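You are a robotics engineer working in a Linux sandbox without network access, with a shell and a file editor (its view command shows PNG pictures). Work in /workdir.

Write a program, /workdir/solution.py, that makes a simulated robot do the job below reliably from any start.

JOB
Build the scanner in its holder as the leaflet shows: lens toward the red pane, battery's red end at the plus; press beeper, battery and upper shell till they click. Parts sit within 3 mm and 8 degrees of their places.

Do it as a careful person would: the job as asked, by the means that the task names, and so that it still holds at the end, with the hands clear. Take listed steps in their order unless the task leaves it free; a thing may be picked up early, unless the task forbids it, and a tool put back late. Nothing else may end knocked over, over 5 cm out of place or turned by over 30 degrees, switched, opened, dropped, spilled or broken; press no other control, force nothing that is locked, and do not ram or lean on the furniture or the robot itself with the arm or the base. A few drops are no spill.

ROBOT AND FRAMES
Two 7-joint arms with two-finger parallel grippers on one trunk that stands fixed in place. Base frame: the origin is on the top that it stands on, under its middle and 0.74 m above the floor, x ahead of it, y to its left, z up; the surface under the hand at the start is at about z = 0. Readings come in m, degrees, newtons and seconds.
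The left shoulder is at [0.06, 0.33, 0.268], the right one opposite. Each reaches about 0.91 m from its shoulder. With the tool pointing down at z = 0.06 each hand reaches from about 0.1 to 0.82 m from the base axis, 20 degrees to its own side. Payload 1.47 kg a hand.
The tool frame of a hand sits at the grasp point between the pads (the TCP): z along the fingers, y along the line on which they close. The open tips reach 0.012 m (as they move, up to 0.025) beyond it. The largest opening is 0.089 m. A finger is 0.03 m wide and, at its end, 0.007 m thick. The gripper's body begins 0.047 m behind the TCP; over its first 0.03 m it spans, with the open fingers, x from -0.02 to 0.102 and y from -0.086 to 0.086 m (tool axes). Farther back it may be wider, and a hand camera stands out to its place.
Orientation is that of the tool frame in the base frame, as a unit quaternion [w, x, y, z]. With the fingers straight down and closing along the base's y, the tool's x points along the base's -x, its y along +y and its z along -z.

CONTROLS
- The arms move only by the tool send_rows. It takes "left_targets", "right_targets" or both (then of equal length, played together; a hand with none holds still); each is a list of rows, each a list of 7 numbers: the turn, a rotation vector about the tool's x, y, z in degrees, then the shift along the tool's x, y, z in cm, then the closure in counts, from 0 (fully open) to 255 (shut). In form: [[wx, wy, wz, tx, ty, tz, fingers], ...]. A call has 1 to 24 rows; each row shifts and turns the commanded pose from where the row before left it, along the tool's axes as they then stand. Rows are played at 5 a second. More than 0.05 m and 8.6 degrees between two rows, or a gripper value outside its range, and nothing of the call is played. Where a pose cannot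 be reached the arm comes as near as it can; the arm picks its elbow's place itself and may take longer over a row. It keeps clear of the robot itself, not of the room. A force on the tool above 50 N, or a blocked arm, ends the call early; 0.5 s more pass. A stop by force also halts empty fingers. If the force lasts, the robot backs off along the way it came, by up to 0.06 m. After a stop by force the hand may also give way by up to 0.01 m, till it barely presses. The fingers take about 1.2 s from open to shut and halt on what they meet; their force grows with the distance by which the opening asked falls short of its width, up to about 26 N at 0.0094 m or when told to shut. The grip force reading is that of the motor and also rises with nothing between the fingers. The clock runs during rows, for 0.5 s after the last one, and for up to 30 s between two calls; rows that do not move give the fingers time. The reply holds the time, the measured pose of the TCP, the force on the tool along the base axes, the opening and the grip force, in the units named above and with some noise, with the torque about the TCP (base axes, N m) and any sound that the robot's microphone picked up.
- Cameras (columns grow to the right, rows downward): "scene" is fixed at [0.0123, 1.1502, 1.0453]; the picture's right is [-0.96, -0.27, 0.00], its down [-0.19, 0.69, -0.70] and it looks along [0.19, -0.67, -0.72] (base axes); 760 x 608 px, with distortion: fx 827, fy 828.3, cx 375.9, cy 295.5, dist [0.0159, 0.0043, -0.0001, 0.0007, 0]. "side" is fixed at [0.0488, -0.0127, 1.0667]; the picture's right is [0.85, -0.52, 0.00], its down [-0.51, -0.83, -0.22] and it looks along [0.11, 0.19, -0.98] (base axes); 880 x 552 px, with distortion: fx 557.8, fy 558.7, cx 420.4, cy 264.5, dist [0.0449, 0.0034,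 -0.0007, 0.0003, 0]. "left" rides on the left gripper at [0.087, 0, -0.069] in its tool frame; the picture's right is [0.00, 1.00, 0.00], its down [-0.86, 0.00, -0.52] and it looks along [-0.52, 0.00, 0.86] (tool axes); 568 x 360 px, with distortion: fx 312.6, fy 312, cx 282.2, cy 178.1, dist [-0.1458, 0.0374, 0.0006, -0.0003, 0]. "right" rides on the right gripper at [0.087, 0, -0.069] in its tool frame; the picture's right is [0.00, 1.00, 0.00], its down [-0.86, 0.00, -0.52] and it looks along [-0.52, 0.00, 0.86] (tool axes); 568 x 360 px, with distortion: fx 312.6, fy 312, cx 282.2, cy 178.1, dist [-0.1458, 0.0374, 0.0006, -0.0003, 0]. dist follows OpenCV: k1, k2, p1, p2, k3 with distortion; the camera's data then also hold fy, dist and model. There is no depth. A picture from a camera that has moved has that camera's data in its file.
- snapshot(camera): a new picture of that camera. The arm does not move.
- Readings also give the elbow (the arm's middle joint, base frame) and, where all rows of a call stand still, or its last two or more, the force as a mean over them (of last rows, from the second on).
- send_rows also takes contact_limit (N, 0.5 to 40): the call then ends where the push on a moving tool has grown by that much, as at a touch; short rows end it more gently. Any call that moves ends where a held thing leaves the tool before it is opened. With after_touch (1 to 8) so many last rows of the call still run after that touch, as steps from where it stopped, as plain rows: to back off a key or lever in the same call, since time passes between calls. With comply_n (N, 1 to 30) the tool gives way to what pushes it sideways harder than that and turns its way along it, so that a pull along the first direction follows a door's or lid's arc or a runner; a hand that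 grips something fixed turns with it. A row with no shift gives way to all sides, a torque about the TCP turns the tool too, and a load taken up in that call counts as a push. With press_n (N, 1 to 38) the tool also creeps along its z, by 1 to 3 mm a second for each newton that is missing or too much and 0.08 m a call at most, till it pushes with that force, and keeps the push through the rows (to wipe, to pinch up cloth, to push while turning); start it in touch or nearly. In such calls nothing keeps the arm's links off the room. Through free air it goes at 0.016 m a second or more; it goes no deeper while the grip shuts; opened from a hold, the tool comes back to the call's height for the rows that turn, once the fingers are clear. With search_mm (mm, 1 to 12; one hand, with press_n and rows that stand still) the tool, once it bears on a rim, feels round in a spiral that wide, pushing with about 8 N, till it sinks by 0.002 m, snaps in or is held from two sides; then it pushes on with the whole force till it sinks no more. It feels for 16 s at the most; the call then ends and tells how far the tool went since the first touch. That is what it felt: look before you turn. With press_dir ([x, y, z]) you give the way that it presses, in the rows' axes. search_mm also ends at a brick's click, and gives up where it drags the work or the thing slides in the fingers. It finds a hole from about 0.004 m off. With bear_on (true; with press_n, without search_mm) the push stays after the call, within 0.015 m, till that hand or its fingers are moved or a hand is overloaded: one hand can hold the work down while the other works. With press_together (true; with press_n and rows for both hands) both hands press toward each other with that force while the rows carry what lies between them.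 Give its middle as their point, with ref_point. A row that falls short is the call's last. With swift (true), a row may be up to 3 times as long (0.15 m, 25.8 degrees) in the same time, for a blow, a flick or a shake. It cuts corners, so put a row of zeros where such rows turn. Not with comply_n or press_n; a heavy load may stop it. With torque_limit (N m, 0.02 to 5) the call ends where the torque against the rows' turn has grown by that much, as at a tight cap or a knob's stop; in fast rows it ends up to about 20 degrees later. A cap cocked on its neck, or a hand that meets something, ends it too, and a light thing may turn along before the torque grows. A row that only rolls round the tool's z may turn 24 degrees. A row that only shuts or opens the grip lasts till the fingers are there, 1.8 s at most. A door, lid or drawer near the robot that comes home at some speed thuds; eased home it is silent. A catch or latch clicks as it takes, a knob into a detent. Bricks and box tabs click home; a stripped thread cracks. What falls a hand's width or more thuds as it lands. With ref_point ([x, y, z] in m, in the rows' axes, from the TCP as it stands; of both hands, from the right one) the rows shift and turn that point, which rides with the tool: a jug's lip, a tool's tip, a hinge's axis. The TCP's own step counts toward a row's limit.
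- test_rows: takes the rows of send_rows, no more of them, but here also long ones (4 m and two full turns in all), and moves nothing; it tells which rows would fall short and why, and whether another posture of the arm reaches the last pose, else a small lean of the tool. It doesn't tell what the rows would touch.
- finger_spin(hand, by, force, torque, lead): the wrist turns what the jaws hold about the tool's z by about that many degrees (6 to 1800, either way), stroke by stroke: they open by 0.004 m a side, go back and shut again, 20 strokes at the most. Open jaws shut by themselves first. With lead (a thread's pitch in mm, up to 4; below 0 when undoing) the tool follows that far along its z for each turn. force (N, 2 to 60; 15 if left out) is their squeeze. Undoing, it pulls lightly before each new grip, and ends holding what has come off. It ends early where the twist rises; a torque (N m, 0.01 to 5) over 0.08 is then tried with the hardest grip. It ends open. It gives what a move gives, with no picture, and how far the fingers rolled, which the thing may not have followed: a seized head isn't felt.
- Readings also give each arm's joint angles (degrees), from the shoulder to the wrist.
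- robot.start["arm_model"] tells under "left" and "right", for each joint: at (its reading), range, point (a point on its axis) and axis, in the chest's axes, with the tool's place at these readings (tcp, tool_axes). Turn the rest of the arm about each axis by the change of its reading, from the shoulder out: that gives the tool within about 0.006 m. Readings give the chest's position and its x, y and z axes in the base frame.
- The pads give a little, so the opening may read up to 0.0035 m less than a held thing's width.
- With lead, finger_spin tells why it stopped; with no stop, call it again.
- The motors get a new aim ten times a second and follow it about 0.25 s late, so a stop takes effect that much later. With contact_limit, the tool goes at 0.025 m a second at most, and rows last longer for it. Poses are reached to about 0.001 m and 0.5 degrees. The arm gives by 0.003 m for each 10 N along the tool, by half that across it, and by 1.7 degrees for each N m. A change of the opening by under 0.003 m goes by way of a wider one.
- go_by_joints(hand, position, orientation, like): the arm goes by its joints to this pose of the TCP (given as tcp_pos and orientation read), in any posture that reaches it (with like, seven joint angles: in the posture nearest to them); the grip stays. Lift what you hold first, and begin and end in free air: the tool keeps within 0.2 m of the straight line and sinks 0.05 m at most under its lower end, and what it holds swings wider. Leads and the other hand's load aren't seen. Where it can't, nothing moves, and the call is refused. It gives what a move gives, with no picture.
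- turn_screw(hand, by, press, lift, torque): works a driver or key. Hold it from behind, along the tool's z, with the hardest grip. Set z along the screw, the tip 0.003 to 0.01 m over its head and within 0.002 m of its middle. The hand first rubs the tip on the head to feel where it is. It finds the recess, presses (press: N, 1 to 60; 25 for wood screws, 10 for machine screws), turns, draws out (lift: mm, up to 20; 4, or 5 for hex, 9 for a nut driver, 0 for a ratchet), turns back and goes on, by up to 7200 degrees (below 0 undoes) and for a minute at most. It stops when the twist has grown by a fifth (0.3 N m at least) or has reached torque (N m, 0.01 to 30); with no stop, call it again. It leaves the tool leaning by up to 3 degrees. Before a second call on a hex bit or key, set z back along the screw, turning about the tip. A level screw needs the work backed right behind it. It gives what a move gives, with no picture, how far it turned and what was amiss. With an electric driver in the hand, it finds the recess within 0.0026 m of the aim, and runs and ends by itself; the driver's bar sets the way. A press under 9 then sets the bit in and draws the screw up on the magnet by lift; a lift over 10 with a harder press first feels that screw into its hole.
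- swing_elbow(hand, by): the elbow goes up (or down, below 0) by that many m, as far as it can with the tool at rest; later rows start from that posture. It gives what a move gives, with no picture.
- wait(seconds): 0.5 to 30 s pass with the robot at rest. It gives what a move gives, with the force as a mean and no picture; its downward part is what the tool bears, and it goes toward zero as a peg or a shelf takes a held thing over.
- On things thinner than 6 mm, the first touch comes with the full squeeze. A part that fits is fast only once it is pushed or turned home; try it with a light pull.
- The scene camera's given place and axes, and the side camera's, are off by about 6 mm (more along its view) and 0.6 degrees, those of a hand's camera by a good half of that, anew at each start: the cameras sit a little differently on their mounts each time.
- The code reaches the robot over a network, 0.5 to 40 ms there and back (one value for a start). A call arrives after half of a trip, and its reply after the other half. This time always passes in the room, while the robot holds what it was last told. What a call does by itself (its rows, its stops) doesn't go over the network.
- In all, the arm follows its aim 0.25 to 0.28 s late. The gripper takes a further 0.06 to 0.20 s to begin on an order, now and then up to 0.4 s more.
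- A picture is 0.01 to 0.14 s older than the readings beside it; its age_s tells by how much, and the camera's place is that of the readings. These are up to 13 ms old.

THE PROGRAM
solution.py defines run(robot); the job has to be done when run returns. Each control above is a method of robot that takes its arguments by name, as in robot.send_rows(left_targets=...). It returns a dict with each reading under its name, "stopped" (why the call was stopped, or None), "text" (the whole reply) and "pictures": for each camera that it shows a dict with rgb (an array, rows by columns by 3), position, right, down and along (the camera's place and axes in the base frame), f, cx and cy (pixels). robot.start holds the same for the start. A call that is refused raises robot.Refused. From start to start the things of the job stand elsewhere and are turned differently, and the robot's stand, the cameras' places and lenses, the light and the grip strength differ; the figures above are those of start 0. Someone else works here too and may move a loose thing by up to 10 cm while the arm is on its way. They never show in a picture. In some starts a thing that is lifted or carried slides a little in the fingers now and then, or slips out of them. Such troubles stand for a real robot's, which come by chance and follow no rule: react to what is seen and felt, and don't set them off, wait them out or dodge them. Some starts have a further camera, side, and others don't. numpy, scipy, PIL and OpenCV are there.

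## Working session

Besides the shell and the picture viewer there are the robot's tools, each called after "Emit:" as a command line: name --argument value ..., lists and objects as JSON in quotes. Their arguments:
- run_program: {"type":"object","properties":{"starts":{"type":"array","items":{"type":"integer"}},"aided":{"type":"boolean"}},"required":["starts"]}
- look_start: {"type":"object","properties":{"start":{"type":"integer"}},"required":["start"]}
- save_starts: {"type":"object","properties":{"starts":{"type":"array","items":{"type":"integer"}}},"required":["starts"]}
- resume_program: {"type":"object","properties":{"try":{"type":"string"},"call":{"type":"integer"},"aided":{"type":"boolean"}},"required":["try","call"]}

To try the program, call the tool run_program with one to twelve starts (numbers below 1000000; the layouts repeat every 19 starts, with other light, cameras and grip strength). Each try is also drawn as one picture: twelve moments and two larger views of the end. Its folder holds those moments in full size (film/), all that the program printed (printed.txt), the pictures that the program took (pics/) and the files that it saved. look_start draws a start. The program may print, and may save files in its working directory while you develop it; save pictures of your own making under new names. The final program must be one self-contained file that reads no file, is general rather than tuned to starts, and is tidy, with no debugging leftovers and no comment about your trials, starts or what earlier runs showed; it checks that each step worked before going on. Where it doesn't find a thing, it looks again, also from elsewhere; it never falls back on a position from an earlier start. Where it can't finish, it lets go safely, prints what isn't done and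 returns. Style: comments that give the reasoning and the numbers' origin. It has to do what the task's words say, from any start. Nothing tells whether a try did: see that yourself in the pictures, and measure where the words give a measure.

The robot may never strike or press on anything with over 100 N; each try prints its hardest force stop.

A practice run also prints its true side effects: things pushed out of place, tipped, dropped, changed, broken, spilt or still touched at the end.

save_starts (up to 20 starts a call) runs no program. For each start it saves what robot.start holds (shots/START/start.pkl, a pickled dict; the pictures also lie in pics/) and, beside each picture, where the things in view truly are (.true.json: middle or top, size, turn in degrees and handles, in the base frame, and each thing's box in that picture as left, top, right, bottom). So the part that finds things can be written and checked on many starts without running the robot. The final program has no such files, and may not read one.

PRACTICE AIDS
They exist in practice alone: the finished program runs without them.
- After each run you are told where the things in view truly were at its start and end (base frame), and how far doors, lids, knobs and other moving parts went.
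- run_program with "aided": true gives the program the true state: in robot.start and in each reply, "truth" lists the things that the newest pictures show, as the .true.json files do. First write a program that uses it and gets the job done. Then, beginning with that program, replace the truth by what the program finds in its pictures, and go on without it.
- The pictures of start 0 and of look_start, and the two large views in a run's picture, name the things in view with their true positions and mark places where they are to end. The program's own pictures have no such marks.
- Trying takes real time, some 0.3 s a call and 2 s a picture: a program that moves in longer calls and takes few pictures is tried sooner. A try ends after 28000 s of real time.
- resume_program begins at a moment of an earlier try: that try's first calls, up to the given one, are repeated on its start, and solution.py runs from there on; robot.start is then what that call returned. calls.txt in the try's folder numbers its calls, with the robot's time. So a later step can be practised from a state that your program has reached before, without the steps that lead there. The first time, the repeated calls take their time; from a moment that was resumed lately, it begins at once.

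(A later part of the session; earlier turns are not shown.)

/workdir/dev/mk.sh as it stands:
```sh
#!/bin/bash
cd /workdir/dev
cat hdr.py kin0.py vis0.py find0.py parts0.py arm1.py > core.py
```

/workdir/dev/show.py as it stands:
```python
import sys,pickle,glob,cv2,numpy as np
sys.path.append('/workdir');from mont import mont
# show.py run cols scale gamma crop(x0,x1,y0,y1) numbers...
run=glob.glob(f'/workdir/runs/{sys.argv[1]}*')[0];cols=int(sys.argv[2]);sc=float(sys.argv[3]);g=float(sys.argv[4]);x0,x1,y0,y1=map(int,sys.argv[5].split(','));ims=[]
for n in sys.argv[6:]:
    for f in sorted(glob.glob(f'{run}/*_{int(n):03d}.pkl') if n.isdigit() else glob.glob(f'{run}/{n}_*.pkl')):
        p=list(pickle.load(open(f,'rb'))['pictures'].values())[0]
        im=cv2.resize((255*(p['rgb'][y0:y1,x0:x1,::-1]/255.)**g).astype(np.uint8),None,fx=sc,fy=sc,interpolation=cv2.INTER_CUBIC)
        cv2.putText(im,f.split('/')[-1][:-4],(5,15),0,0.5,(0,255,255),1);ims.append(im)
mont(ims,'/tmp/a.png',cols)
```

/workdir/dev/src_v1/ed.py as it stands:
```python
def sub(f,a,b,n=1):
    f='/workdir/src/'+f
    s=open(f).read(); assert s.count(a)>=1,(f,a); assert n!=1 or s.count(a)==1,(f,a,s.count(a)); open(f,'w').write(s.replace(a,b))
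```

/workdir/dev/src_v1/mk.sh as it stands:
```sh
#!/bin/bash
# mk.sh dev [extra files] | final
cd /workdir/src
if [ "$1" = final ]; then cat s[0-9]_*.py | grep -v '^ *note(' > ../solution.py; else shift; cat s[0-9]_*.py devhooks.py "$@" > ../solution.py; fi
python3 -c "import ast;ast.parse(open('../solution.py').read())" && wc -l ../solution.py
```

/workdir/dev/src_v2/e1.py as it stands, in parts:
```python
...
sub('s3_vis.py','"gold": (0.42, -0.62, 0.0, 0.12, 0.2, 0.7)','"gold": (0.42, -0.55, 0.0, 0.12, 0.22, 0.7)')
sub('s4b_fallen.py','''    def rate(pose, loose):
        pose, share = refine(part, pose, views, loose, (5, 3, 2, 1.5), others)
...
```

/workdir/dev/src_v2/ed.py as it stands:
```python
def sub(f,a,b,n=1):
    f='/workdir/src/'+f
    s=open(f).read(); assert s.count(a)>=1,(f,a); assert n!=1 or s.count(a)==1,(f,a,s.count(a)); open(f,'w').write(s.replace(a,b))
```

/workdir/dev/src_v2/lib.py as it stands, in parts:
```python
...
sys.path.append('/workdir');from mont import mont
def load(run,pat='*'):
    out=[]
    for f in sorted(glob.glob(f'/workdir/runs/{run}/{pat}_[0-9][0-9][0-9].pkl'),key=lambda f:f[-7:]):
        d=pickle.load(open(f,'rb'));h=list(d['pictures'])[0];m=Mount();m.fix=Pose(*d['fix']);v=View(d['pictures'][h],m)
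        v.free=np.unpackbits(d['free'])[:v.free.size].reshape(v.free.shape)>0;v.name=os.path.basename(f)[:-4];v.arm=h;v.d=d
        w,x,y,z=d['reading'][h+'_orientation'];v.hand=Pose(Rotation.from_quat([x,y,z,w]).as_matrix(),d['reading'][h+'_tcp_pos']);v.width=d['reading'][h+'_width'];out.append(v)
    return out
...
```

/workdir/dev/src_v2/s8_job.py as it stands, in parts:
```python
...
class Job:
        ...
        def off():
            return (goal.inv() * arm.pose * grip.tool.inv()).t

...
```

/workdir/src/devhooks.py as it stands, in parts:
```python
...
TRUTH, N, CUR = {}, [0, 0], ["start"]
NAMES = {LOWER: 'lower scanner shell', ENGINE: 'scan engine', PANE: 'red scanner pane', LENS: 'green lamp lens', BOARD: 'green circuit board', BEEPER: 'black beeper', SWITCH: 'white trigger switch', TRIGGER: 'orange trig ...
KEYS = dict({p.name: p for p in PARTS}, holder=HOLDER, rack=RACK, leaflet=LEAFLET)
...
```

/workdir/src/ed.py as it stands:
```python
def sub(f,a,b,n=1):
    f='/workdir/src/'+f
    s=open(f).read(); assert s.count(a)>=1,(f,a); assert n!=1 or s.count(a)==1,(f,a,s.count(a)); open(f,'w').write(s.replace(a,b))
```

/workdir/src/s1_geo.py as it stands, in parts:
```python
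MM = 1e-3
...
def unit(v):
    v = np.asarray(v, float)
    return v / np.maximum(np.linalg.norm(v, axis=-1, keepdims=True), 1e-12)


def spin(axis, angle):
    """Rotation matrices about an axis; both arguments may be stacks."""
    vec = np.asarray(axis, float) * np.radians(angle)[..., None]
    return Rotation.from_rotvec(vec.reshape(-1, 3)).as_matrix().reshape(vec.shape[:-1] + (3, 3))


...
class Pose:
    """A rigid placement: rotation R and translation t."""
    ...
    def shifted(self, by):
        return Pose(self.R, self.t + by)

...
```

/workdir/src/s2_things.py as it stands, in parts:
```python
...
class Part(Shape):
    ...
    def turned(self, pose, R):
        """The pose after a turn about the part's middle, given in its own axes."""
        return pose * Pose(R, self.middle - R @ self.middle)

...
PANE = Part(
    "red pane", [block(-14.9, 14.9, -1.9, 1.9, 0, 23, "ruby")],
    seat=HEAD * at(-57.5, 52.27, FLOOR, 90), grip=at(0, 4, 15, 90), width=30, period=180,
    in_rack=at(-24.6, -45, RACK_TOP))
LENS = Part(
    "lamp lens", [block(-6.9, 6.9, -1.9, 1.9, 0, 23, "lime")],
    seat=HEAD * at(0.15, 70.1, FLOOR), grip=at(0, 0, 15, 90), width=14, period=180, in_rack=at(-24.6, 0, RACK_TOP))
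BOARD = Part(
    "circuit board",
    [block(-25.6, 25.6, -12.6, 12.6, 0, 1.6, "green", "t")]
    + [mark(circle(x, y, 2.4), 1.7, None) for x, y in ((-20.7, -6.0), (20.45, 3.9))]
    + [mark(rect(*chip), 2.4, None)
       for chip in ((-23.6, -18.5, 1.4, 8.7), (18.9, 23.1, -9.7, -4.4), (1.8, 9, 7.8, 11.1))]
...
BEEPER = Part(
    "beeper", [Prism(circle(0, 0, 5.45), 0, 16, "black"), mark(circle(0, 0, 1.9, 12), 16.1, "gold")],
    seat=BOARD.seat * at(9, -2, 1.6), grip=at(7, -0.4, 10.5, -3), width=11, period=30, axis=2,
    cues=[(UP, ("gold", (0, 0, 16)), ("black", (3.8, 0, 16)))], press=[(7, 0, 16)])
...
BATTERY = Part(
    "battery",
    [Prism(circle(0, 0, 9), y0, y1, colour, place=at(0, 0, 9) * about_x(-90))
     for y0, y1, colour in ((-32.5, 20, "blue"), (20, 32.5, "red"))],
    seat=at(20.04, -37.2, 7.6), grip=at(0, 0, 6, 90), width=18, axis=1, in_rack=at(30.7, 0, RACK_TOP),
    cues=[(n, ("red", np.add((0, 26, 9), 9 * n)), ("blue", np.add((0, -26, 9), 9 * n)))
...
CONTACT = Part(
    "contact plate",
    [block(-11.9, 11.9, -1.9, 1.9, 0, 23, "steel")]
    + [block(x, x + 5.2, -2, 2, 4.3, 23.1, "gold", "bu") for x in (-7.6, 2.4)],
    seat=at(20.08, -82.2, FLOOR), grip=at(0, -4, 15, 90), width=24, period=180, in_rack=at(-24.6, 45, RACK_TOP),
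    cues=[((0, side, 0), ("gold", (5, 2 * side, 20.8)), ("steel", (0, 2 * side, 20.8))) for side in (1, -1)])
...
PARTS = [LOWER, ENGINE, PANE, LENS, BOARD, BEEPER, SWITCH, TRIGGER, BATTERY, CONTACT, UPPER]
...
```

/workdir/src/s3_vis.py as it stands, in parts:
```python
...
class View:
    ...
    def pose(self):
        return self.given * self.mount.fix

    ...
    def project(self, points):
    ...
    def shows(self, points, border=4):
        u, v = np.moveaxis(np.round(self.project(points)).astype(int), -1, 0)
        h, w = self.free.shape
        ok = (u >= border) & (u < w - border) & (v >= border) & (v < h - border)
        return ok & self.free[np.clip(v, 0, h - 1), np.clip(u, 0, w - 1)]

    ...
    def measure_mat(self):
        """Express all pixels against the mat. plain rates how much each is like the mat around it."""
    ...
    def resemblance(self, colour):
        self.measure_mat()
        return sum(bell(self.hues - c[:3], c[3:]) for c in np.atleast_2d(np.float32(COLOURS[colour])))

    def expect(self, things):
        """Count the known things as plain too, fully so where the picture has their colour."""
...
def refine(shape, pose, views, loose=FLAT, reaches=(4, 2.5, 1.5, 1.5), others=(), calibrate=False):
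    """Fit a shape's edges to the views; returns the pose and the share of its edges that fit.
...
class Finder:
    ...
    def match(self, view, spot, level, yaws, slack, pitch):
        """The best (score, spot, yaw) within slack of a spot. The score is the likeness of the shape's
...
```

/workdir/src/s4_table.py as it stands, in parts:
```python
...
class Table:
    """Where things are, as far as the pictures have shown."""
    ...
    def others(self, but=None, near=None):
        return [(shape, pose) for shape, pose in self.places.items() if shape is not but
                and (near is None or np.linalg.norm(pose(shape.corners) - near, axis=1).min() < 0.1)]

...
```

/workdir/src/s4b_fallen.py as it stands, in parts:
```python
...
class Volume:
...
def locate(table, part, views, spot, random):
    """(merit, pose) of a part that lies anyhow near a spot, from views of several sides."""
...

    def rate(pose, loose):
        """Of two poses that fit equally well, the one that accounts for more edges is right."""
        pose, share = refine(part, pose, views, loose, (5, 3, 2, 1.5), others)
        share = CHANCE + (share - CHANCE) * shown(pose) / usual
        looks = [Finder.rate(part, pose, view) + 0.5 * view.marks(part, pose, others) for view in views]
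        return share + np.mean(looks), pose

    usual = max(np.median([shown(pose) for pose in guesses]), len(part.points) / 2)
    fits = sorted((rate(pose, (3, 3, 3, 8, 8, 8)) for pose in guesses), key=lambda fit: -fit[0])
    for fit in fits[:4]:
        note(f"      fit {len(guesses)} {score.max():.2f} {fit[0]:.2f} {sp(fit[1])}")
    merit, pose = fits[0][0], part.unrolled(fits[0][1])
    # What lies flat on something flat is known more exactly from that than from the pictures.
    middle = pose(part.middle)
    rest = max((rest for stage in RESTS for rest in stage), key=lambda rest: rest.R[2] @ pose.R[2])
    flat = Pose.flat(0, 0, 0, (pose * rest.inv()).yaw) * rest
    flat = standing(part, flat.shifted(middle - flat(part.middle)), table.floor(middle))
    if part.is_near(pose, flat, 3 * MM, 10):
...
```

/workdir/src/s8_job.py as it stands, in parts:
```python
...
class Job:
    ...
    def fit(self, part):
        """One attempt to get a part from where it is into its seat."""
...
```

```bash
cd /workdir; python3 - <<'E'
import re,glob
# collect every search with its pictures, for offline replay
import pickle
out=[]
for f in sorted(glob.glob('runs/03[4-9]*/log.txt')):
    pics=[]
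    for l in open(f):
        if l.startswith('      pic'): pics.append(int(l.split()[1]))
        m=re.match(r'   search (.*) at \[(.*?)\] views (\d) (\S+) .*<err \[(.*)\] yaw (\S+) tilt (\d+)',l)
        if m: print(f[5:-8],m[1],pics[-int(m[3]):][0],m[4],np if 0 else '',[round(float(x)) for x in m[5].split()],m[6],m[7]) if max(abs(float(x)) for x in m[5].split())<35 and (float(m[4])<1.06 or max(abs(float(x)) for x in m[5].split())>2.5) else None
E
```

```text
035_start41 lower shell 28 0.87  [1, -5, -4] 0.5 10
035_start41 lower shell 32 0.90  [-3, -3, -2] -4.9 10
035_start41 circuit board 89 1.03  [0, 1, 1] -177.7 150
035_start41 circuit board 93 0.97  [0, 1, 1] -176.5 150
035_start41 circuit board 128 1.04  [0, 1, 1] -177.7 150
035_start41 circuit board 164 1.01  [1, 1, 1] 177.0 150
035_start41 circuit board 209 0.93  [0, 1, 0] 55.6 180
035_start41 circuit board 213 0.90  [0, 1, 0] -156.7 180
038_start51 lower shell 28 0.54  [-7, -12, -3] -11.7 0
038_start51 lower shell 32 0.80  [-7, 9, 0] -3.2 0
038_start51 lower shell 56 0.60  [-27, -29, -3] 51.3 0
038_start51 lower shell 60 0.77  [-7, 9, 6] -2.1 0
038_start51 lower shell 84 0.55  [-12, 16, 2] -8.8 0
038_start51 lower shell 88 1.00  [-3, 6, 0] 1.4 0
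038_start51 scan engine 121 0.83  [1, -1, 0] -1.0 0
038_start51 red pane 192 0.86  [0, -1, 0] -0.0 90
038_start51 red pane 196 0.98  [-1, -1, 0] -0.3 90
038_start51 red pane 222 0.95  [0, -1, 0] 0.1 90
038_start51 red pane 226 0.93  [-1, -1, 0] -0.0 90
038_start51 red pane 259 0.90  [0, -1, 0] -0.6 90
038_start51 red pane 263 1.00  [0, -1, 0] -0.6 90
038_start51 red pane 267 1.05  [0, -1, 0] 0.3 90
038_start51 red pane 296 1.01  [0, -1, 0] -0.3 90
038_start51 red pane 300 1.04  [-1, -1, 0] -0.7 90
038_start51 red pane 331 1.05  [0, -1, 0] -0.8 90
038_start51 red pane 335 0.99  [0, -1, 0] -0.8 90
```

```bash
cd /workdir; grep -n "pic \|search lower" runs/038_start51/log.txt | sed -n 19,42p | cut -c1-60 | tr '\n' ';'; python3 dev/show.py 038_start51 3 1.1 0.6 0,568,0,360 22 23 25 28 29 30 32 33 34
```

```text
34:      pic 19 call 56;37:      pic 20 call 59;42:      pic 21 call 64;46:      pic 22 call 74;47:      pic 23 call 76;48:      pic 24 call 78;49:      pic 25 call 80;50:      pic 26 call 82;51:      pic 27 call 84;53:      pic 28 call 86;54:      pic 29 call 88;55:      pic 30 call 90;56:      pic 31 call 92;61:   search lower shell at [257.8  140.33  15.94] views 4 0;62:      pic 32 call 94;63:      pic 33 call 96;64:      pic 34 call 98;65:      pic 35 call 100;71:   search lower shell at [297.66  60.61  31.89] views 4 0;72:      pic 36 call 102;73:      pic 37 call 104;74:      pic 38 call 106;75:      pic 39 call 108;76:      pic 40 call 112;
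```

View /tmp/a.png

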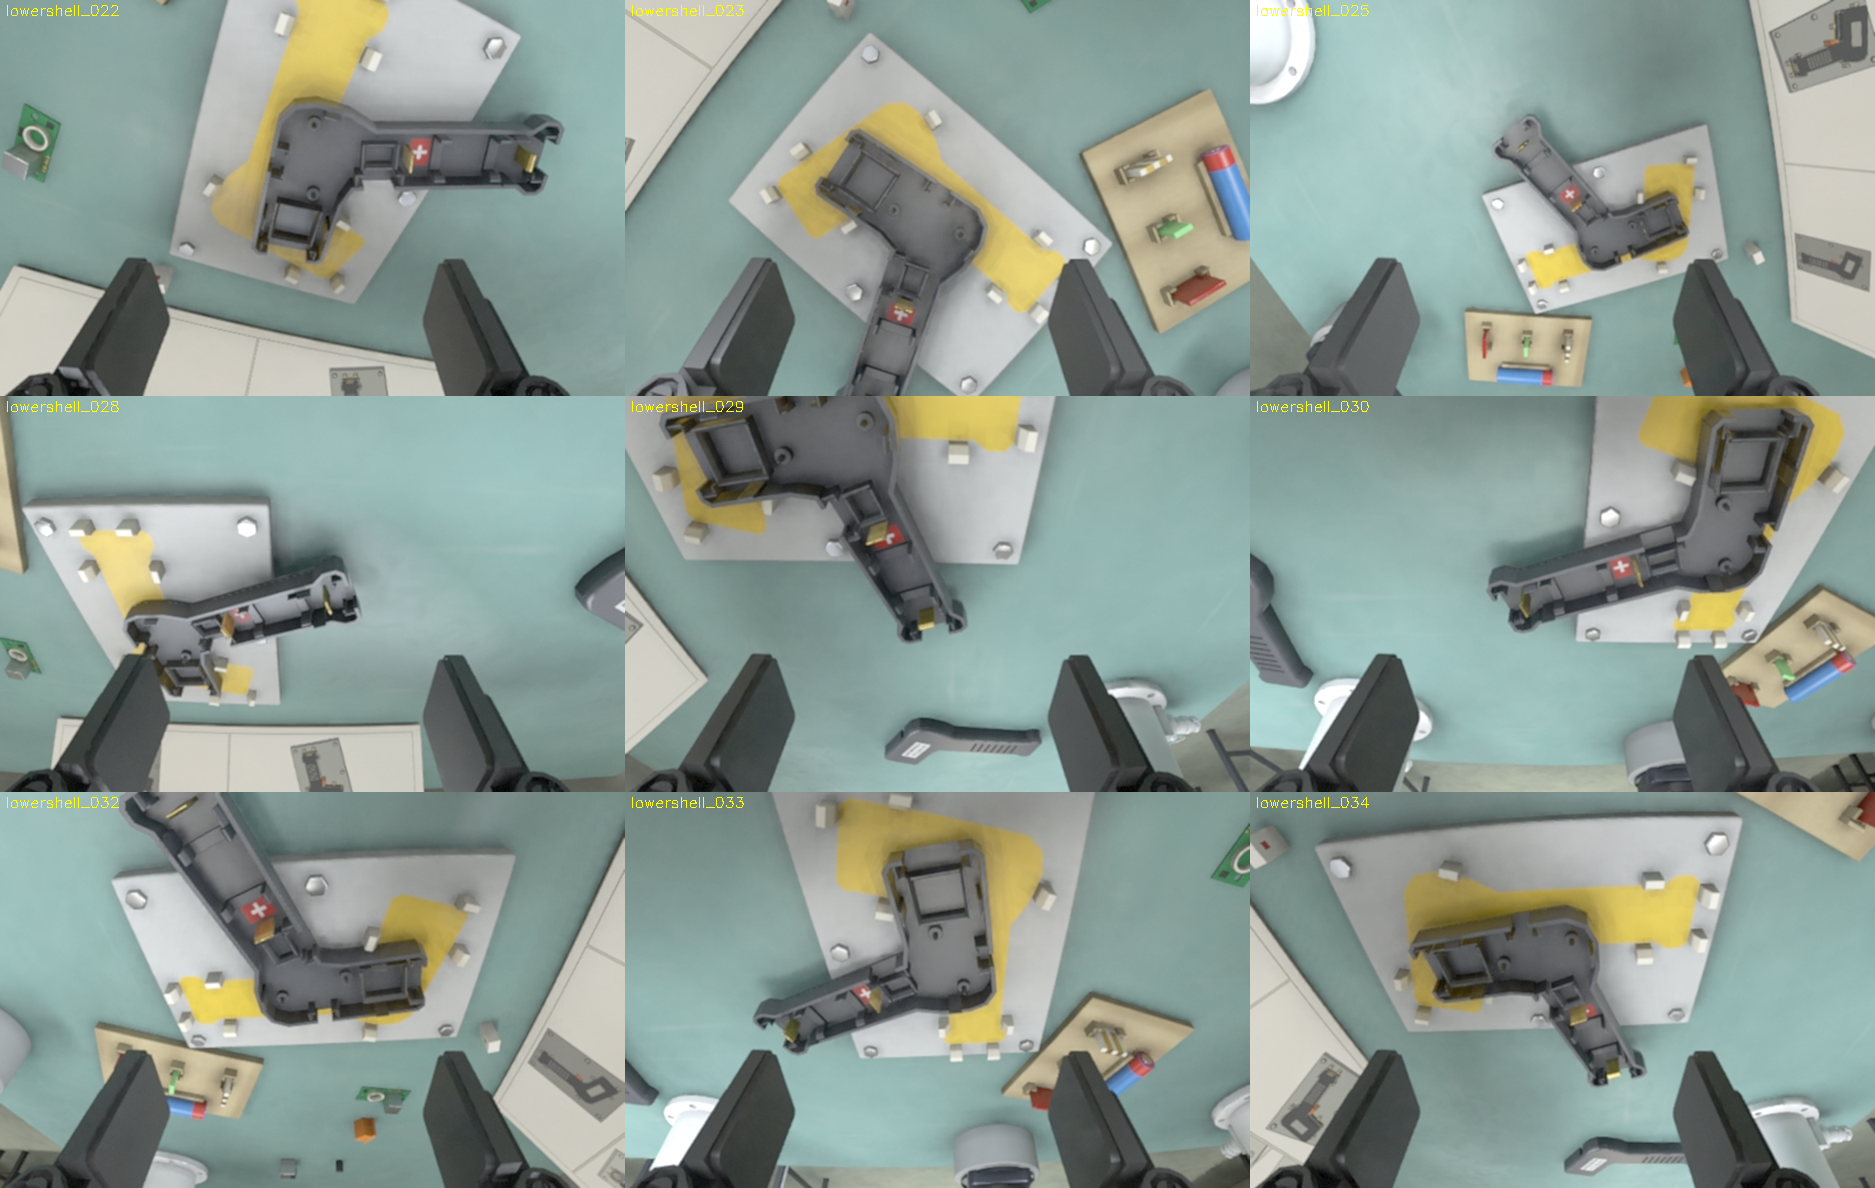

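```bash
cd /workdir/src; cat > t33.py <<'E'
from lib import *
import lib,re
cases=[]
for f in sorted(glob.glob('/workdir/runs/0[3-9]*/log.txt')):
    pics=[];run=f.split('/')[-2];seen=Counter()
    if run<'032': continue
    for l in open(f):
        if l.startswith('      pic'): pics.append(int(l.split()[1]))
        m=re.match(r'   search (.*) at \[(.*?)\] views (\d) (\S+) .*<err \[(.*)\] yaw (\S+) tilt (\d+)',l)
        if m and max(abs(float(x)) for x in m[5].split())<35:
            key=(m[1],m[7]);seen[key]+=1
            if seen[key]<=4: cases.append((run,m[1],pics[-int(m[3]):],np.array([float(x) for x in m[2].split()])*MM,float(m[4])))
sel=sys.argv[1];verbose=len(sys.argv)>2
if not verbose: lib.note=lambda *a:None
def loadn(run,nums):
    return [v for n in nums for v in load(run,'*',f'{n:03d}')]
for i,(run,name,nums,spot,old) in enumerate(cases):
    if not eval(sel): continue
    part=next(p for p in PARTS if name==p.name);views=loadn(run,nums);d=views[-1].d;TRUTH.update(d['truth'])
    T=Table();T.places.update({KEYS[n]:Pose(*p) for n,p in d['places'].items() if KEYS[n] is not part});T.mat=d.get('mat',np.array([(-.09,-.63),(.73,.73)]))
    for v in views: v.expect(T.others())
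    t0=time.time();m,pose=locate(T,part,views,spot,np.random.default_rng(i));t=TRUTH[NAMES[part]]
    e=np.linalg.norm(pose(part.middle)-t['centre'])*1000;dt=abs(pose.tilt-t['tilt'])
    if part in (PANE,LENS): dt=min(dt,abs(180-pose.tilt-t['tilt']))
    if part is BATTERY: dt=0
    dy=abs((pose.yaw-t['yaw']+part.period/2)%part.period-part.period/2) if t['tilt']<30 and part is not BEEPER else 0
    print(i,run[:3]+run[9:],name[-7:],nums[0],f'{old:.2f}>{m:.2f} e{e:.1f} t{dt:.0f} y{dy:.0f} {time.time()-t0:.0f}s','BAD' if e>2.5 or dt>5 or dy>5 else '',flush=True)
E
python3 - <<'E'
from ed import sub
sub('lib.py',"def load(run,pat='*'):","def load(run,pat='*',num='[0-9][0-9][0-9]'):")
sub('lib.py',"{pat}_[0-9][0-9][0-9].pkl","{pat}_{num}.pkl")
E
(python3 t33.py 'i%2==0' > /tmp/o1 2>&1 & python3 t33.py 'i%2==1' > /tmp/o2 2>&1; wait); sort -n /tmp/o1 /tmp/o2 | paste - - 
```

```text
0 03339 r shell 101 1.10>0.98 e1.2 t0 y0 15s 	1 03339 r shell 105 1.08>0.49 e3.8 t2 y0 14s BAD
2 03339 r shell 121 0.76>0.54 e6.6 t7 y1 16s BAD	3 03438 r shell 94 1.65>1.57 e0.9 t0 y0 1s 
4 03441 beeper 59 2.01>1.90 e0.7 t0 y0 1s 	5 03441 beeper 68 1.91>1.95 e0.2 t0 y0 1s 
6 03442  engine 35 1.18>1.19 e1.0 t0 y0 5s 	7 03442  engine 53 1.52>1.51 e0.8 t0 y1 10s 
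8 03443 beeper 66 1.40>1.34 e0.9 t0 y0 2s 	9 03444 r shell 93 1.26>1.38 e0.8 t0 y1 2s 
10 03541 r shell 28 0.87>0.89 e9.9 t1 y1 16s BAD	11 03541 r shell 32 0.90>1.12 e3.8 t2 y1 3s BAD
12 03541 r shell 45 1.34>0.80 e10.5 t1 y8 3s BAD	13 03541 t board 89 1.03>1.01 e1.6 t1 y0 7s 
14 03541 t board 93 0.97>0.96 e1.8 t1 y0 7s 	15 03541 t board 128 1.04>1.06 e1.5 t1 y0 5s 
16 03541 t board 164 1.01>1.00 e1.4 t2 y0 5s 	17 03541 t board 209 0.93>0.93 e1.2 t0 y0 4s 
18 03541 t board 213 0.90>0.90 e1.2 t0 y0 6s 	19 03541 t board 251 1.08>1.09 e1.4 t0 y0 4s 
20 03541 t board 263 1.25>1.25 e0.5 t0 y0 4s 	21 03541 beeper 283 1.49>1.50 e1.4 t0 y0 3s 
22 03541  switch 309 1.70>1.70 e1.1 t0 y0 4s 	23 03542  engine 34 1.49>1.49 e1.4 t0 y1 8s 
24 03542 trigger 89 1.60>1.61 e0.5 t0 y0 2s 	25 03545 beeper 58 1.74>1.72 e0.2 t0 y0 1s 
26 03547 beeper 62 1.98>1.99 e0.5 t0 y0 2s 	27 03547  switch 82 1.66>1.65 e0.6 t0 y0 4s 
28 03547 battery 105 1.76>1.73 e0.4 t0 y0 2s 	29 03547 battery 119 1.78>1.70 e0.9 t0 y0 2s 
30 03741 t board 107 1.72>1.54 e0.4 t1 y0 6s 	31 03741 t board 120 1.40>1.42 e1.0 t0 y0 6s 
32 03851 r shell 28 0.54>0.62 e41.6 t178 y77 16s BAD	33 03851 r shell 32 0.80>0.72 e14.2 t16 y2 11s BAD
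34 03851 r shell 56 0.60>0.57 e13.9 t0 y9 12s BAD	35 03851 r shell 60 0.77>0.71 e5.5 t0 y6 13s BAD
36 03851  engine 121 0.83>1.37 e1.1 t0 y1 4s 	37 03851  engine 149 1.51>1.51 e0.8 t0 y1 4s 
38 03851  engine 162 1.44>1.46 e0.5 t0 y1 4s 	39 03851 ed pane 182 1.06>1.03 e1.2 t0 y0 1s 
40 03851 ed pane 192 0.86>0.83 e1.3 t0 y0 1s 	41 03851 ed pane 196 0.98>0.97 e1.1 t0 y0 2s 
42 03851 ed pane 222 0.95>0.98 e1.2 t0 y0 1s 	43 03852 r shell 28 1.12>1.66 e0.8 t2 y0 4s 
44 03852  engine 51 1.18>1.18 e0.3 t0 y0 10s 	45 03852 ed pane 74 1.26>1.26 e0.5 t0 y0 1s 
46 03852 ed pane 88 1.31>1.31 e1.0 t0 y0 2s 	47 03852 mp lens 111 1.27>1.29 e0.7 t0 y0 1s 
48 03852 mp lens 127 1.45>1.45 e0.3 t0 y0 2s 	49 03852 t board 150 1.19>1.20 e1.0 t0 y0 3s 
50 03852 beeper 173 1.50>1.49 e1.4 t0 y0 3s 	51 03852 beeper 187 1.56>1.56 e1.3 t0 y0 2s 
52 03852 beeper 201 1.60>1.58 e1.2 t0 y0 4s 	53 03852  switch 224 1.21>0.41 e3.7 t9 y0 7s BAD
54 03852 trigger 247 1.61>1.61 e0.9 t0 y0 8s 	55 03852 trigger 261 1.53>1.53 e0.8 t0 y0 6s 
56 03852 battery 284 2.08>2.10 e0.9 t0 y1 2s 	57 03852 battery 297 2.10>2.11 e0.3 t0 y0 2s 
58 03852 t plate 317 1.74>1.75 e1.1 t0 y0 7s 	59 03852 r shell 343 1.25>1.53 e0.8 t0 y0 2s 
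```

```bash
cd /workdir/src; cp s4b_fallen.py /tmp/s4b_old.py; cat > /tmp/e.py <<'E'
from ed import sub
sub('s4b_fallen.py','''    def rate(pose, loose):
        """Of two poses that fit equally well, the one that accounts for more edges is right."""
        pose, share = refine(part, pose, views, loose, (5, 3, 2, 1.5), others)
''','''    def rate(pose, loose=(3, 3, 3, 8, 8, 8), far=()):
        """Of two poses that fit equally well, the one that accounts for more edges is right."""
        pose, share = refine(part, pose, views, loose, (*far, 5, 3, 2, 1.5), others)
''')
sub('s4b_fallen.py','''    fits = sorted((rate(pose, (3, 3, 3, 8, 8, 8)) for pose in guesses), key=lambda fit: -fit[0])
''','''    fits = sorted(map(rate, guesses), key=lambda fit: -fit[0])
    # Rows of like edges, as on a shell's walls, can hold a fit some mm off. So look farther for
    # edges from the best fits, and shake them.
    for step in range(12):
        pose = part.turned(fits[step % 3 % len(fits)][1], spin(unit(random.normal(size=3)), 6.0 * (step > 2)))
        pose = pose.shifted(random.normal(size=3) * 0.02 * size * (step > 2))
        fits = sorted([*fits, rate(pose, (10, 10, 10, 10, 10, 10), (140 * size, 90 * size, 50 * size))], key=lambda fit: -fit[0])
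''')
E
python3 - < /tmp/e.py; S='(0,1,2,10,11,12,32,33,34,35,43,53,59,17,18,40,41,6)'; (python3 t33.py "i in $S[::2]" > /tmp/o1 2>&1 & python3 t33.py "i in $S[1::2]" > /tmp/o2 2>&1; wait); sort -n /tmp/o1 /tmp/o2 | paste - - 
```

```text
0 03339 r shell 101 1.10>0.98 e1.2 t0 y0 22s 	1 03339 r shell 105 1.08>0.91 e0.7 t1 y0 26s 
2 03339 r shell 121 0.76>0.94 e0.6 t1 y1 25s 	6 03442  engine 35 1.18>1.19 e1.0 t0 y0 8s 
10 03541 r shell 28 0.87>1.57 e0.0 t0 y1 38s 	11 03541 r shell 32 0.90>1.55 e0.2 t0 y1 18s 
12 03541 r shell 45 1.34>1.61 e0.4 t0 y1 19s 	17 03541 t board 209 0.93>0.94 e1.2 t0 y0 8s 
18 03541 t board 213 0.90>0.91 e1.2 t0 y0 10s 	32 03851 r shell 28 0.54>0.72 e40.0 t180 y37 28s BAD
33 03851 r shell 32 0.80>1.61 e0.6 t0 y1 29s 	34 03851 r shell 56 0.60>1.44 e0.4 t0 y1 31s 
35 03851 r shell 60 0.77>1.57 e0.9 t0 y1 32s 	40 03851 ed pane 192 0.86>0.92 e1.3 t0 y0 5s 
41 03851 ed pane 196 0.98>0.97 e1.1 t0 y0 6s 	43 03852 r shell 28 1.12>2.02 e0.7 t0 y0 19s 
53 03852  switch 224 1.21>0.56 e5.5 t9 y0 14s BAD	59 03852 r shell 343 1.25>1.53 e0.8 t0 y0 8s 
```

```bash
cd /workdir/src; cat > t34.py <<'E'
from lib import *
# hues at the middle of lying plates and upturned boards
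for run,name,part in (('038_start51','redpane',PANE),('038_start52','redpane',PANE),('038_start52','lamplens',LENS),('035_start41','circuitboard',BOARD),('038_start52','contactplate',CONTACT)):
    H=[]
    for v in load(run,name)[3:90]:
        t=v.d['truth'].get(NAMES[part])
        if t is None or t['tilt']<80 or t['foot_top_z'][0]>0.02: continue
        c=np.r_[t['centre'][:2],t['foot_top_z'][1] if part is not BOARD else t['centre'][2]+.006]
        if not v.shows(c[None])[0] or np.linalg.norm(c-v.pose.t)>.32: continue
        v.measure_mat();u=np.round(v.project(c)).astype(int)
        H.append(np.r_[v.hues[u[1],u[0]],v.resemblance({PANE:'ruby',LENS:'lime',BOARD:'green',CONTACT:'steel'}[part])[u[1],u[0]]])
    H=np.array(H);print(run,name,len(H));H=H[np.argsort(H[:,0])]
    print('  '+' | '.join(' '.join(f'{x:.2f}' for x in h) for h in H[np.linspace(0,len(H)-1,9).astype(int)]))
E
python3 t34.py
```

```text
038_start51 redpane 48
  0.48 0.02 0.23 0.01 | 0.90 0.09 -0.25 0.20 | 1.23 -0.03 -0.64 0.46 | 1.43 -0.05 -0.68 0.17 | 1.68 -0.01 -0.50 0.01 | 1.99 -0.09 -1.02 0.00 | 2.08 0.01 -1.03 0.00 | 2.17 -0.03 -0.61 0.00 | 2.24 -0.04 -0.68 0.00
038_start52 redpane 21
  0.42 -0.02 0.35 0.00 | 0.74 0.03 0.12 0.07 | 0.86 0.10 -0.29 0.18 | 0.98 0.09 -0.25 0.21 | 1.80 0.01 -0.52 0.00 | 1.97 -0.05 -0.36 0.00 | 2.14 -0.07 -0.72 0.00 | 2.17 -0.01 -0.68 0.00 | 2.34 -0.02 -0.86 0.00
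038_start52 lamplens 33
  -0.31 -0.56 -0.29 0.33 | -0.27 -0.57 0.06 0.33 | -0.26 -0.56 0.19 0.33 | -0.23 -0.46 -0.24 0.58 | -0.22 -0.48 -0.63 0.55 | -0.19 -0.46 0.10 0.58 | -0.15 -0.38 0.33 0.42 | -0.10 -0.30 0.16 0.41 | -0.04 -0.26 0.39 0.22
035_start41 circuitboard 29
  -0.78 -0.50 -0.56 0.00 | -0.65 -0.47 -0.49 0.03 | -0.49 -0.42 -0.47 0.20 | -0.45 -0.45 -0.38 0.18 | -0.37 -0.39 -0.38 0.46 | -0.31 -0.35 -0.27 0.68 | -0.27 -0.34 -0.34 0.80 | -0.18 -0.25 -0.35 0.86 | 0.17 -0.10 -1.36 0.01
038_start52 contactplate 12
  0.26 -0.06 0.18 0.50 | 0.27 -0.05 -0.36 0.18 | 0.28 -0.04 0.62 0.57 | 0.29 -0.03 0.75 0.49 | 0.30 -0.07 0.56 0.35 | 0.31 -0.06 0.70 0.30 | 0.31 -0.09 0.17 0.21 | 0.32 -0.05 0.62 0.37 | 0.34 -0.13 0.03 0.05
```

```bash
cd /workdir/src; wc -l *.py; cat mk.sh; ls /workdir /workdir/dev | head -100
```

```text
    70 devhooks.py
    24 drops.py
    47 e1.py
     3 ed.py
    24 lib.py
    12 s0_hdr.py
   201 s1_geo.py
   185 s2_things.py
   322 s3_vis.py
   172 s4_table.py
   119 s4b_fallen.py
    75 s5_kin.py
   396 s6_arm.py
   173 s7_plan.py
   487 s8_job.py
    25 t1.py
    17 t10.py
    14 t11.py
    15 t12.py
    16 t13.py
    11 t14.py
    11 t15.py
    32 t16.py
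    23 t17.py
    13 t18.py
    15 t19.py
    31 t2.py
    18 t20.py
     9 t21.py
    16 t22.py
    12 t23.py
    10 t24.py
    23 t25.py
     8 t26.py
    21 t27.py
    11 t28.py
    17 t29.py
    19 t3.py
     6 t30.py
    10 t31.py
    49 t32.py
    27 t33.py
    13 t34.py
    12 t4.py
    12 t5.py
     4 t6.py
    29 t7.py
    18 t8.py
    17 t9.py
    24 x1.py
    17 x2.py
    29 x3.py
    26 x4.py
  2990 total
#!/bin/bash
# mk.sh dev [extra files] | final
cd /workdir/src
if [ "$1" = final ]; then cat s[0-9]*_*.py | grep -v '^ *note(' > ../solution.py; else shift; cat s[0-9]*_*.py devhooks.py "$@" > ../solution.py; fi
python3 -c "import ast;ast.parse(open('../solution.py').read())" && wc -l ../solution.py
/workdir:
cn.py
dev
gam.py
lg.py
lv.sh
mont.py
pics
runs
shots
solution.py
src
start0
tr.py

/workdir/dev:
arm0.py
arm1.py
ba2.py
core.py
e1.py
e2.py
e3.py
e4.py
e5.py
e6.py
f1.py
f2.py
f3.py
find0.py
h1.pk
h2.pk
hdr.py
holders.pk
job1.py
k003L.npy
kin.py
kin0.py
m1.py
m10.py
m2.py
m3.py
m4.py
m5.py
m6.py
m7.py
m8.py
m9.py
meas.py
mk.sh
mv.py
o1.py
o2.py
o3.py
o4.py
o5.py
o6.py
o7.py
p1.py
p2.py
parts0.py
r003.pk
show.py
src_v1
src_v2
vis0.py
x1.py
x2.py
x3.py
x4.py
x5.py
x6.py
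xlib.py
```

```bash
cd /workdir/src; cat s7_plan.py
```

```text
# -------------------------------------------------------------------------------------------------
# Choosing how to take a part

class Grip:
    """A way to hold a part: the tool's pose in the part's frame, the width between the pads, and
    the way up in which it can be set down."""

    def __init__(self, part, tool, width, rest=Pose()):
        self.part, self.tool, self.width, self.rest = part, tool, width, rest
        self.seen = None  # the held part's pose in the tool frame as the camera sees it, while that is known


# One arm's way to a part: its pose, how much wider than it the fingers open, the posture above it.
Reach = namedtuple("Reach", "cost arm grip pose spare q")
SPARES = (16 * MM, 10 * MM, 5 * MM)
# With the fingertips on the table, the box opposite the camera touches it a little past the largest
# lean and the camera past the smallest. The two differ by 90 degrees, just enough to stand a part up.
LEANS = (0, 15, -15, 30, -25, 42, -35, 55)
TIP_GAP = 1.0 * MM  # that the fingertips keep from what lies under them, unless the part is too flat


def seating_grips(part, lean):
    """The grips with which a part goes into its seat. Leaning fingers go less deep, to keep their
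    lower corner off the shell's rim, but the pads still have to take 4 mm of the part."""
    grips = []
    for heading, angle in itertools.product((0, 180), {lean, -lean}):
        tips = part.grip * hand_pose(UP * lean * 0.2 * MM, heading, angle)
        x, y, z = tips.inv()(part.points).T
        if z[(abs(x) < 15 * MM) & (abs(abs(y) - part.width / 2) < 0.8 * MM)].min() < -4 * MM:
            grips.append(Grip(part, tips * Pose(t=(0, 0, -tip_reach(part.width))), part.width))
    return grips


def tipped(rest, axes):
    """The way up nearest to a rest in which a hand with these axes, in the part's frame, can let go."""
    x, _, z = (rest.R @ axes)[2]
    lean = np.degrees(np.arctan2(x, -z))
    return rest * Pose(spin(axes[:, 1], np.clip(lean, min(LEANS), max(LEANS)) - lean))


class Planner:
    """Plans how one part gets from where it lies to its goal."""

    def __init__(self, cell, part, goal):
        self.arms, self.table, self.part, self.goal = cell.arms, cell.table, part, goal
        self.relief = Relief(self.table.others(part), margin=1)
        # Near an arm's own column the elbow cannot fold far enough unless the hand leans a little.
        self.seats = [seat._replace(cost=seat.cost + lean / 8) for lean in (0, 12) for grip in seating_grips(part, lean)
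                      for arm in self.arms if goal for seat in self.reach(arm, grip, goal, 4 * MM)]

    @staticmethod
    def reach(arm, grip, pose, spare):
        hand = pose * grip.tool
        cost, q = arm.plan([above(hand)] + [backed_off(hand, h) for h in (*BENDS[::-1], 0)], grip.width + spare)
        return [] if q is None else [Reach(cost, arm, grip, pose, spare, q)]

    def is_free(self, hand, widths):
        """Whether the hand gets to this pose, with these openings, without touching other things."""
        return all(hand_gap(self.relief, backed_off(hand, height), width) > -0.3 * MM
                   for height in ((0, 0.018, BENDS[1]) if hand.tilt < 175 else (0,)) for width in widths)

    def picks(self, arms, grip, pose):
        """The ways to come down on the part with this grip, with the fingers clear of its neighbours."""
        for spare in SPARES:
            if self.is_free(pose * grip.tool, (grip.width, grip.width + spare)):
                return [pick for arm in arms for pick in self.reach(arm, grip, pose, spare)]
        return []

    def direct(self, pose):
        """The best (pick, seat) with one arm and one grip, or None."""
        ways = [(pick, seat) for seat in self.seats if pose.tilt < 0.5 for twin in self.part.twins(pose)
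                for pick in self.picks([seat.arm], seat.grip, twin)]
        # Changing arms costs time, and a narrow opening leaves less room for error.
        return min(ways, default=None,
                   key=lambda way: way[0].cost + way[1].cost + 0.3 * way[0].arm.is_parked() - 100 * way[0].spare)

    def pinches(self, pose, axes, rest):
        """(merit, grip) of the best grips with these tool axes: a central one, and one set off to
        each side. The merit is the length of the part's edges on a pad, in mm, less some penalties."""
        part, release = self.part, tipped(rest, axes)
        # A part rights itself from half the angle at which it would tip over. A flat one cannot
        # overshoot, and does so from nearly all of it.
        tipping = np.degrees(np.arctan2(*(part.size @ abs(np.c_[np.cross(rest.R[2], axes[:, 1]), rest.R[2]]))))
        if release.gap(rest)[1] > (tipping / 2 if tipping < 65 else tipping - 8):
            return []
        stride = len(part.points) // 400 + 1
        points, centre = part.points[::stride] @ axes, part.grip.t @ axes
        spots = grid(centre[0] + np.arange(-30, 31, 1.2) * MM, points[:, 2].min() + np.arange(1, 30, 0.6) * MM)
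        x, z = spots.reshape(-1, 2, 1).transpose(1, 0, 2)
        # The hand may be a millimetre or so off: the pads may then meet more, or hold less.
        spanned = (abs(points[:, 0] - x) < 17 * MM) & (points[:, 2] < z + 1.5 * MM)
        held = (abs(points[:, 0] - x) < 14.5 * MM) & (points[:, 2] < z - MM)
        low, high = (side * np.where(spanned, side * points[:, 1], 1).min(1, keepdims=True) for side in (1, -1))
        touch = 1.2 * stride * np.minimum((held & (points[:, 1] < low + 0.6 * MM)).sum(1),
                                          (held & (points[:, 1] > high - 0.6 * MM)).sum(1))
        x, z, low, high, touch = (a[(touch > 3) & (high - low < 0.06)[:, 0]] for a in (x, z, low, high, touch))

        def pads(spare):
            px, py, pz = box_points(np.array([(-15.5, 0, -16), (15.5, 7.5 + spare / 2 / MM, 0)]) * MM, (11, 4, 3)).T
            return np.hstack([np.dstack([x + px, y, z + pz]) for y in (high + py, low - py)]) @ axes.T

        # Where the fingers meet the table first, the part has to fall the rest of the way.
        fall = np.maximum(-standing(part, release)(pads(0))[..., 2].min(1), 0) / MM
        gaps = np.array([self.relief.gap(pose(pads(spare))).min(1) for spare in SPARES])
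        merit = np.where(gaps > -0.2 * MM, np.minimum(gaps / TIP_GAP, 1) + 500 * np.c_[[*SPARES]], -np.inf).max(0)
        merit += np.where(fall < 6, np.minimum(touch, 25) - fall * 15 / tipping - release.gap(rest)[1] / 5, -np.inf)
        found = []
        for aside in (0, 9 * MM, -9 * MM) if np.isfinite(merit).any() else ():
            i = np.argmax(merit - (1500 if aside else 200) * abs(x[:, 0] - centre[0] - aside))
            width = high[i, 0] - low[i, 0]
            tcp = axes @ (x[i, 0], low[i, 0] + width / 2, z[i, 0] - tip_reach(width))
            if all(np.linalg.norm(tcp - grip.tool.t) > 4 * MM for _, grip in found):
                found.append((merit[i] - 400 * abs(aside), Grip(part, Pose(axes, tcp), width, rest)))
        return found

    def handles(self, pose, stage):
        """The picks, best first, after which the part can be set down in a rest of that stage."""
        found = []
        for y in np.vstack([pose.R.T, -pose.R.T]):
            if abs(y[2]) > 0.65:
                continue
            z = unit(y * y[2] - UP)
            for lean in LEANS:
                axes = pose.R.T @ np.c_[np.cross(y, z), y, z] @ spin([0, 1, 0], lean)
                for merit, grip in (way for rest in RESTS[stage] if abs(rest.R[2] @ axes[:, 1]) < 0.1
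                                    for way in self.pinches(pose, axes, rest)):
                    found += [(pick.cost + abs(lean) / 25 - merit / 5, pick) for pick in self.picks(self.arms, grip, pose)]
        return [pick for _, pick in sorted(found, key=lambda way: way[0])]

    def free_spots(self, near):
        """Spots on the mat with room round them for the part and the fingers, nearest first."""
        spots = box_points([(0.2, -0.45, 0), (0.47, 0.57, 0)], (10, 35, 1))
        radius = np.linalg.norm(self.part.corners[:, :2], axis=1).max()
        room = np.minimum(self.table.distance(spots), self.table.inset(spots)) - 0.05
        room = np.minimum(room, self.relief.room(spots)) - radius
        spots, room = spots[room > 0.02], room[room > 0.02]
        cost = np.linalg.norm(spots - near, axis=1) + 3 * np.maximum(0.05 - room, 0)
        chosen = []
        for spot in spots[np.argsort(cost)]:
            if all(np.linalg.norm(spot - other) > 0.055 for other in chosen):
                chosen.append(spot)
        return chosen[:8]

    def puts(self, arm, grip, near):
        """Ways to set the gripped part down on free spots. Their poses are those in which it comes to
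        rest, and their grips tell where the hand is against those when it lets go."""
        part, spare = self.part, SPARES[0]
        hand = standing(part, tipped(grip.rest, grip.tool.R)) * grip.tool
        hand = hand.raised(max(-lowest_tip(hand, grip.width), 0))
        rest = standing(part, grip.rest)
        grip = Grip(part, rest.inv() * hand, grip.width)
        for spot in self.free_spots(near):
            poses = [Pose.flat(*spot, yaw) * rest for yaw in range(0, 360, 30)]
            found = [put for pose in poses if self.is_free(pose * grip.tool, [grip.width + spare])
                     for put in self.reach(arm, grip, pose, spare)]
            yield from sorted(found, key=lambda put: put.cost)[:6]

    def relay(self, pose):
        """A (pick, put) that leaves the part as near to upright as can be, and handy for the next
        step. None if there is none."""
        for stage in range(len(RESTS)):
            for pick in self.handles(pose, stage)[:12]:
                for put in self.puts(pick.arm, pick.grip, (pose.t + 2 * self.goal.t) / 3):
                    if put.cost < 3 and self.is_handy(put.pose, stage):
                        return pick, put
        return None

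    def is_handy(self, pose, stage):
        """Whether the part can be seated from there, or be brought a stage on, with reach to spare."""
        picks = self.handles(pose, stage - 1) if stage else self.direct(pose) or ()
        return any(pick.cost < 1 + stage / 2 for pick in picks[:1])
```

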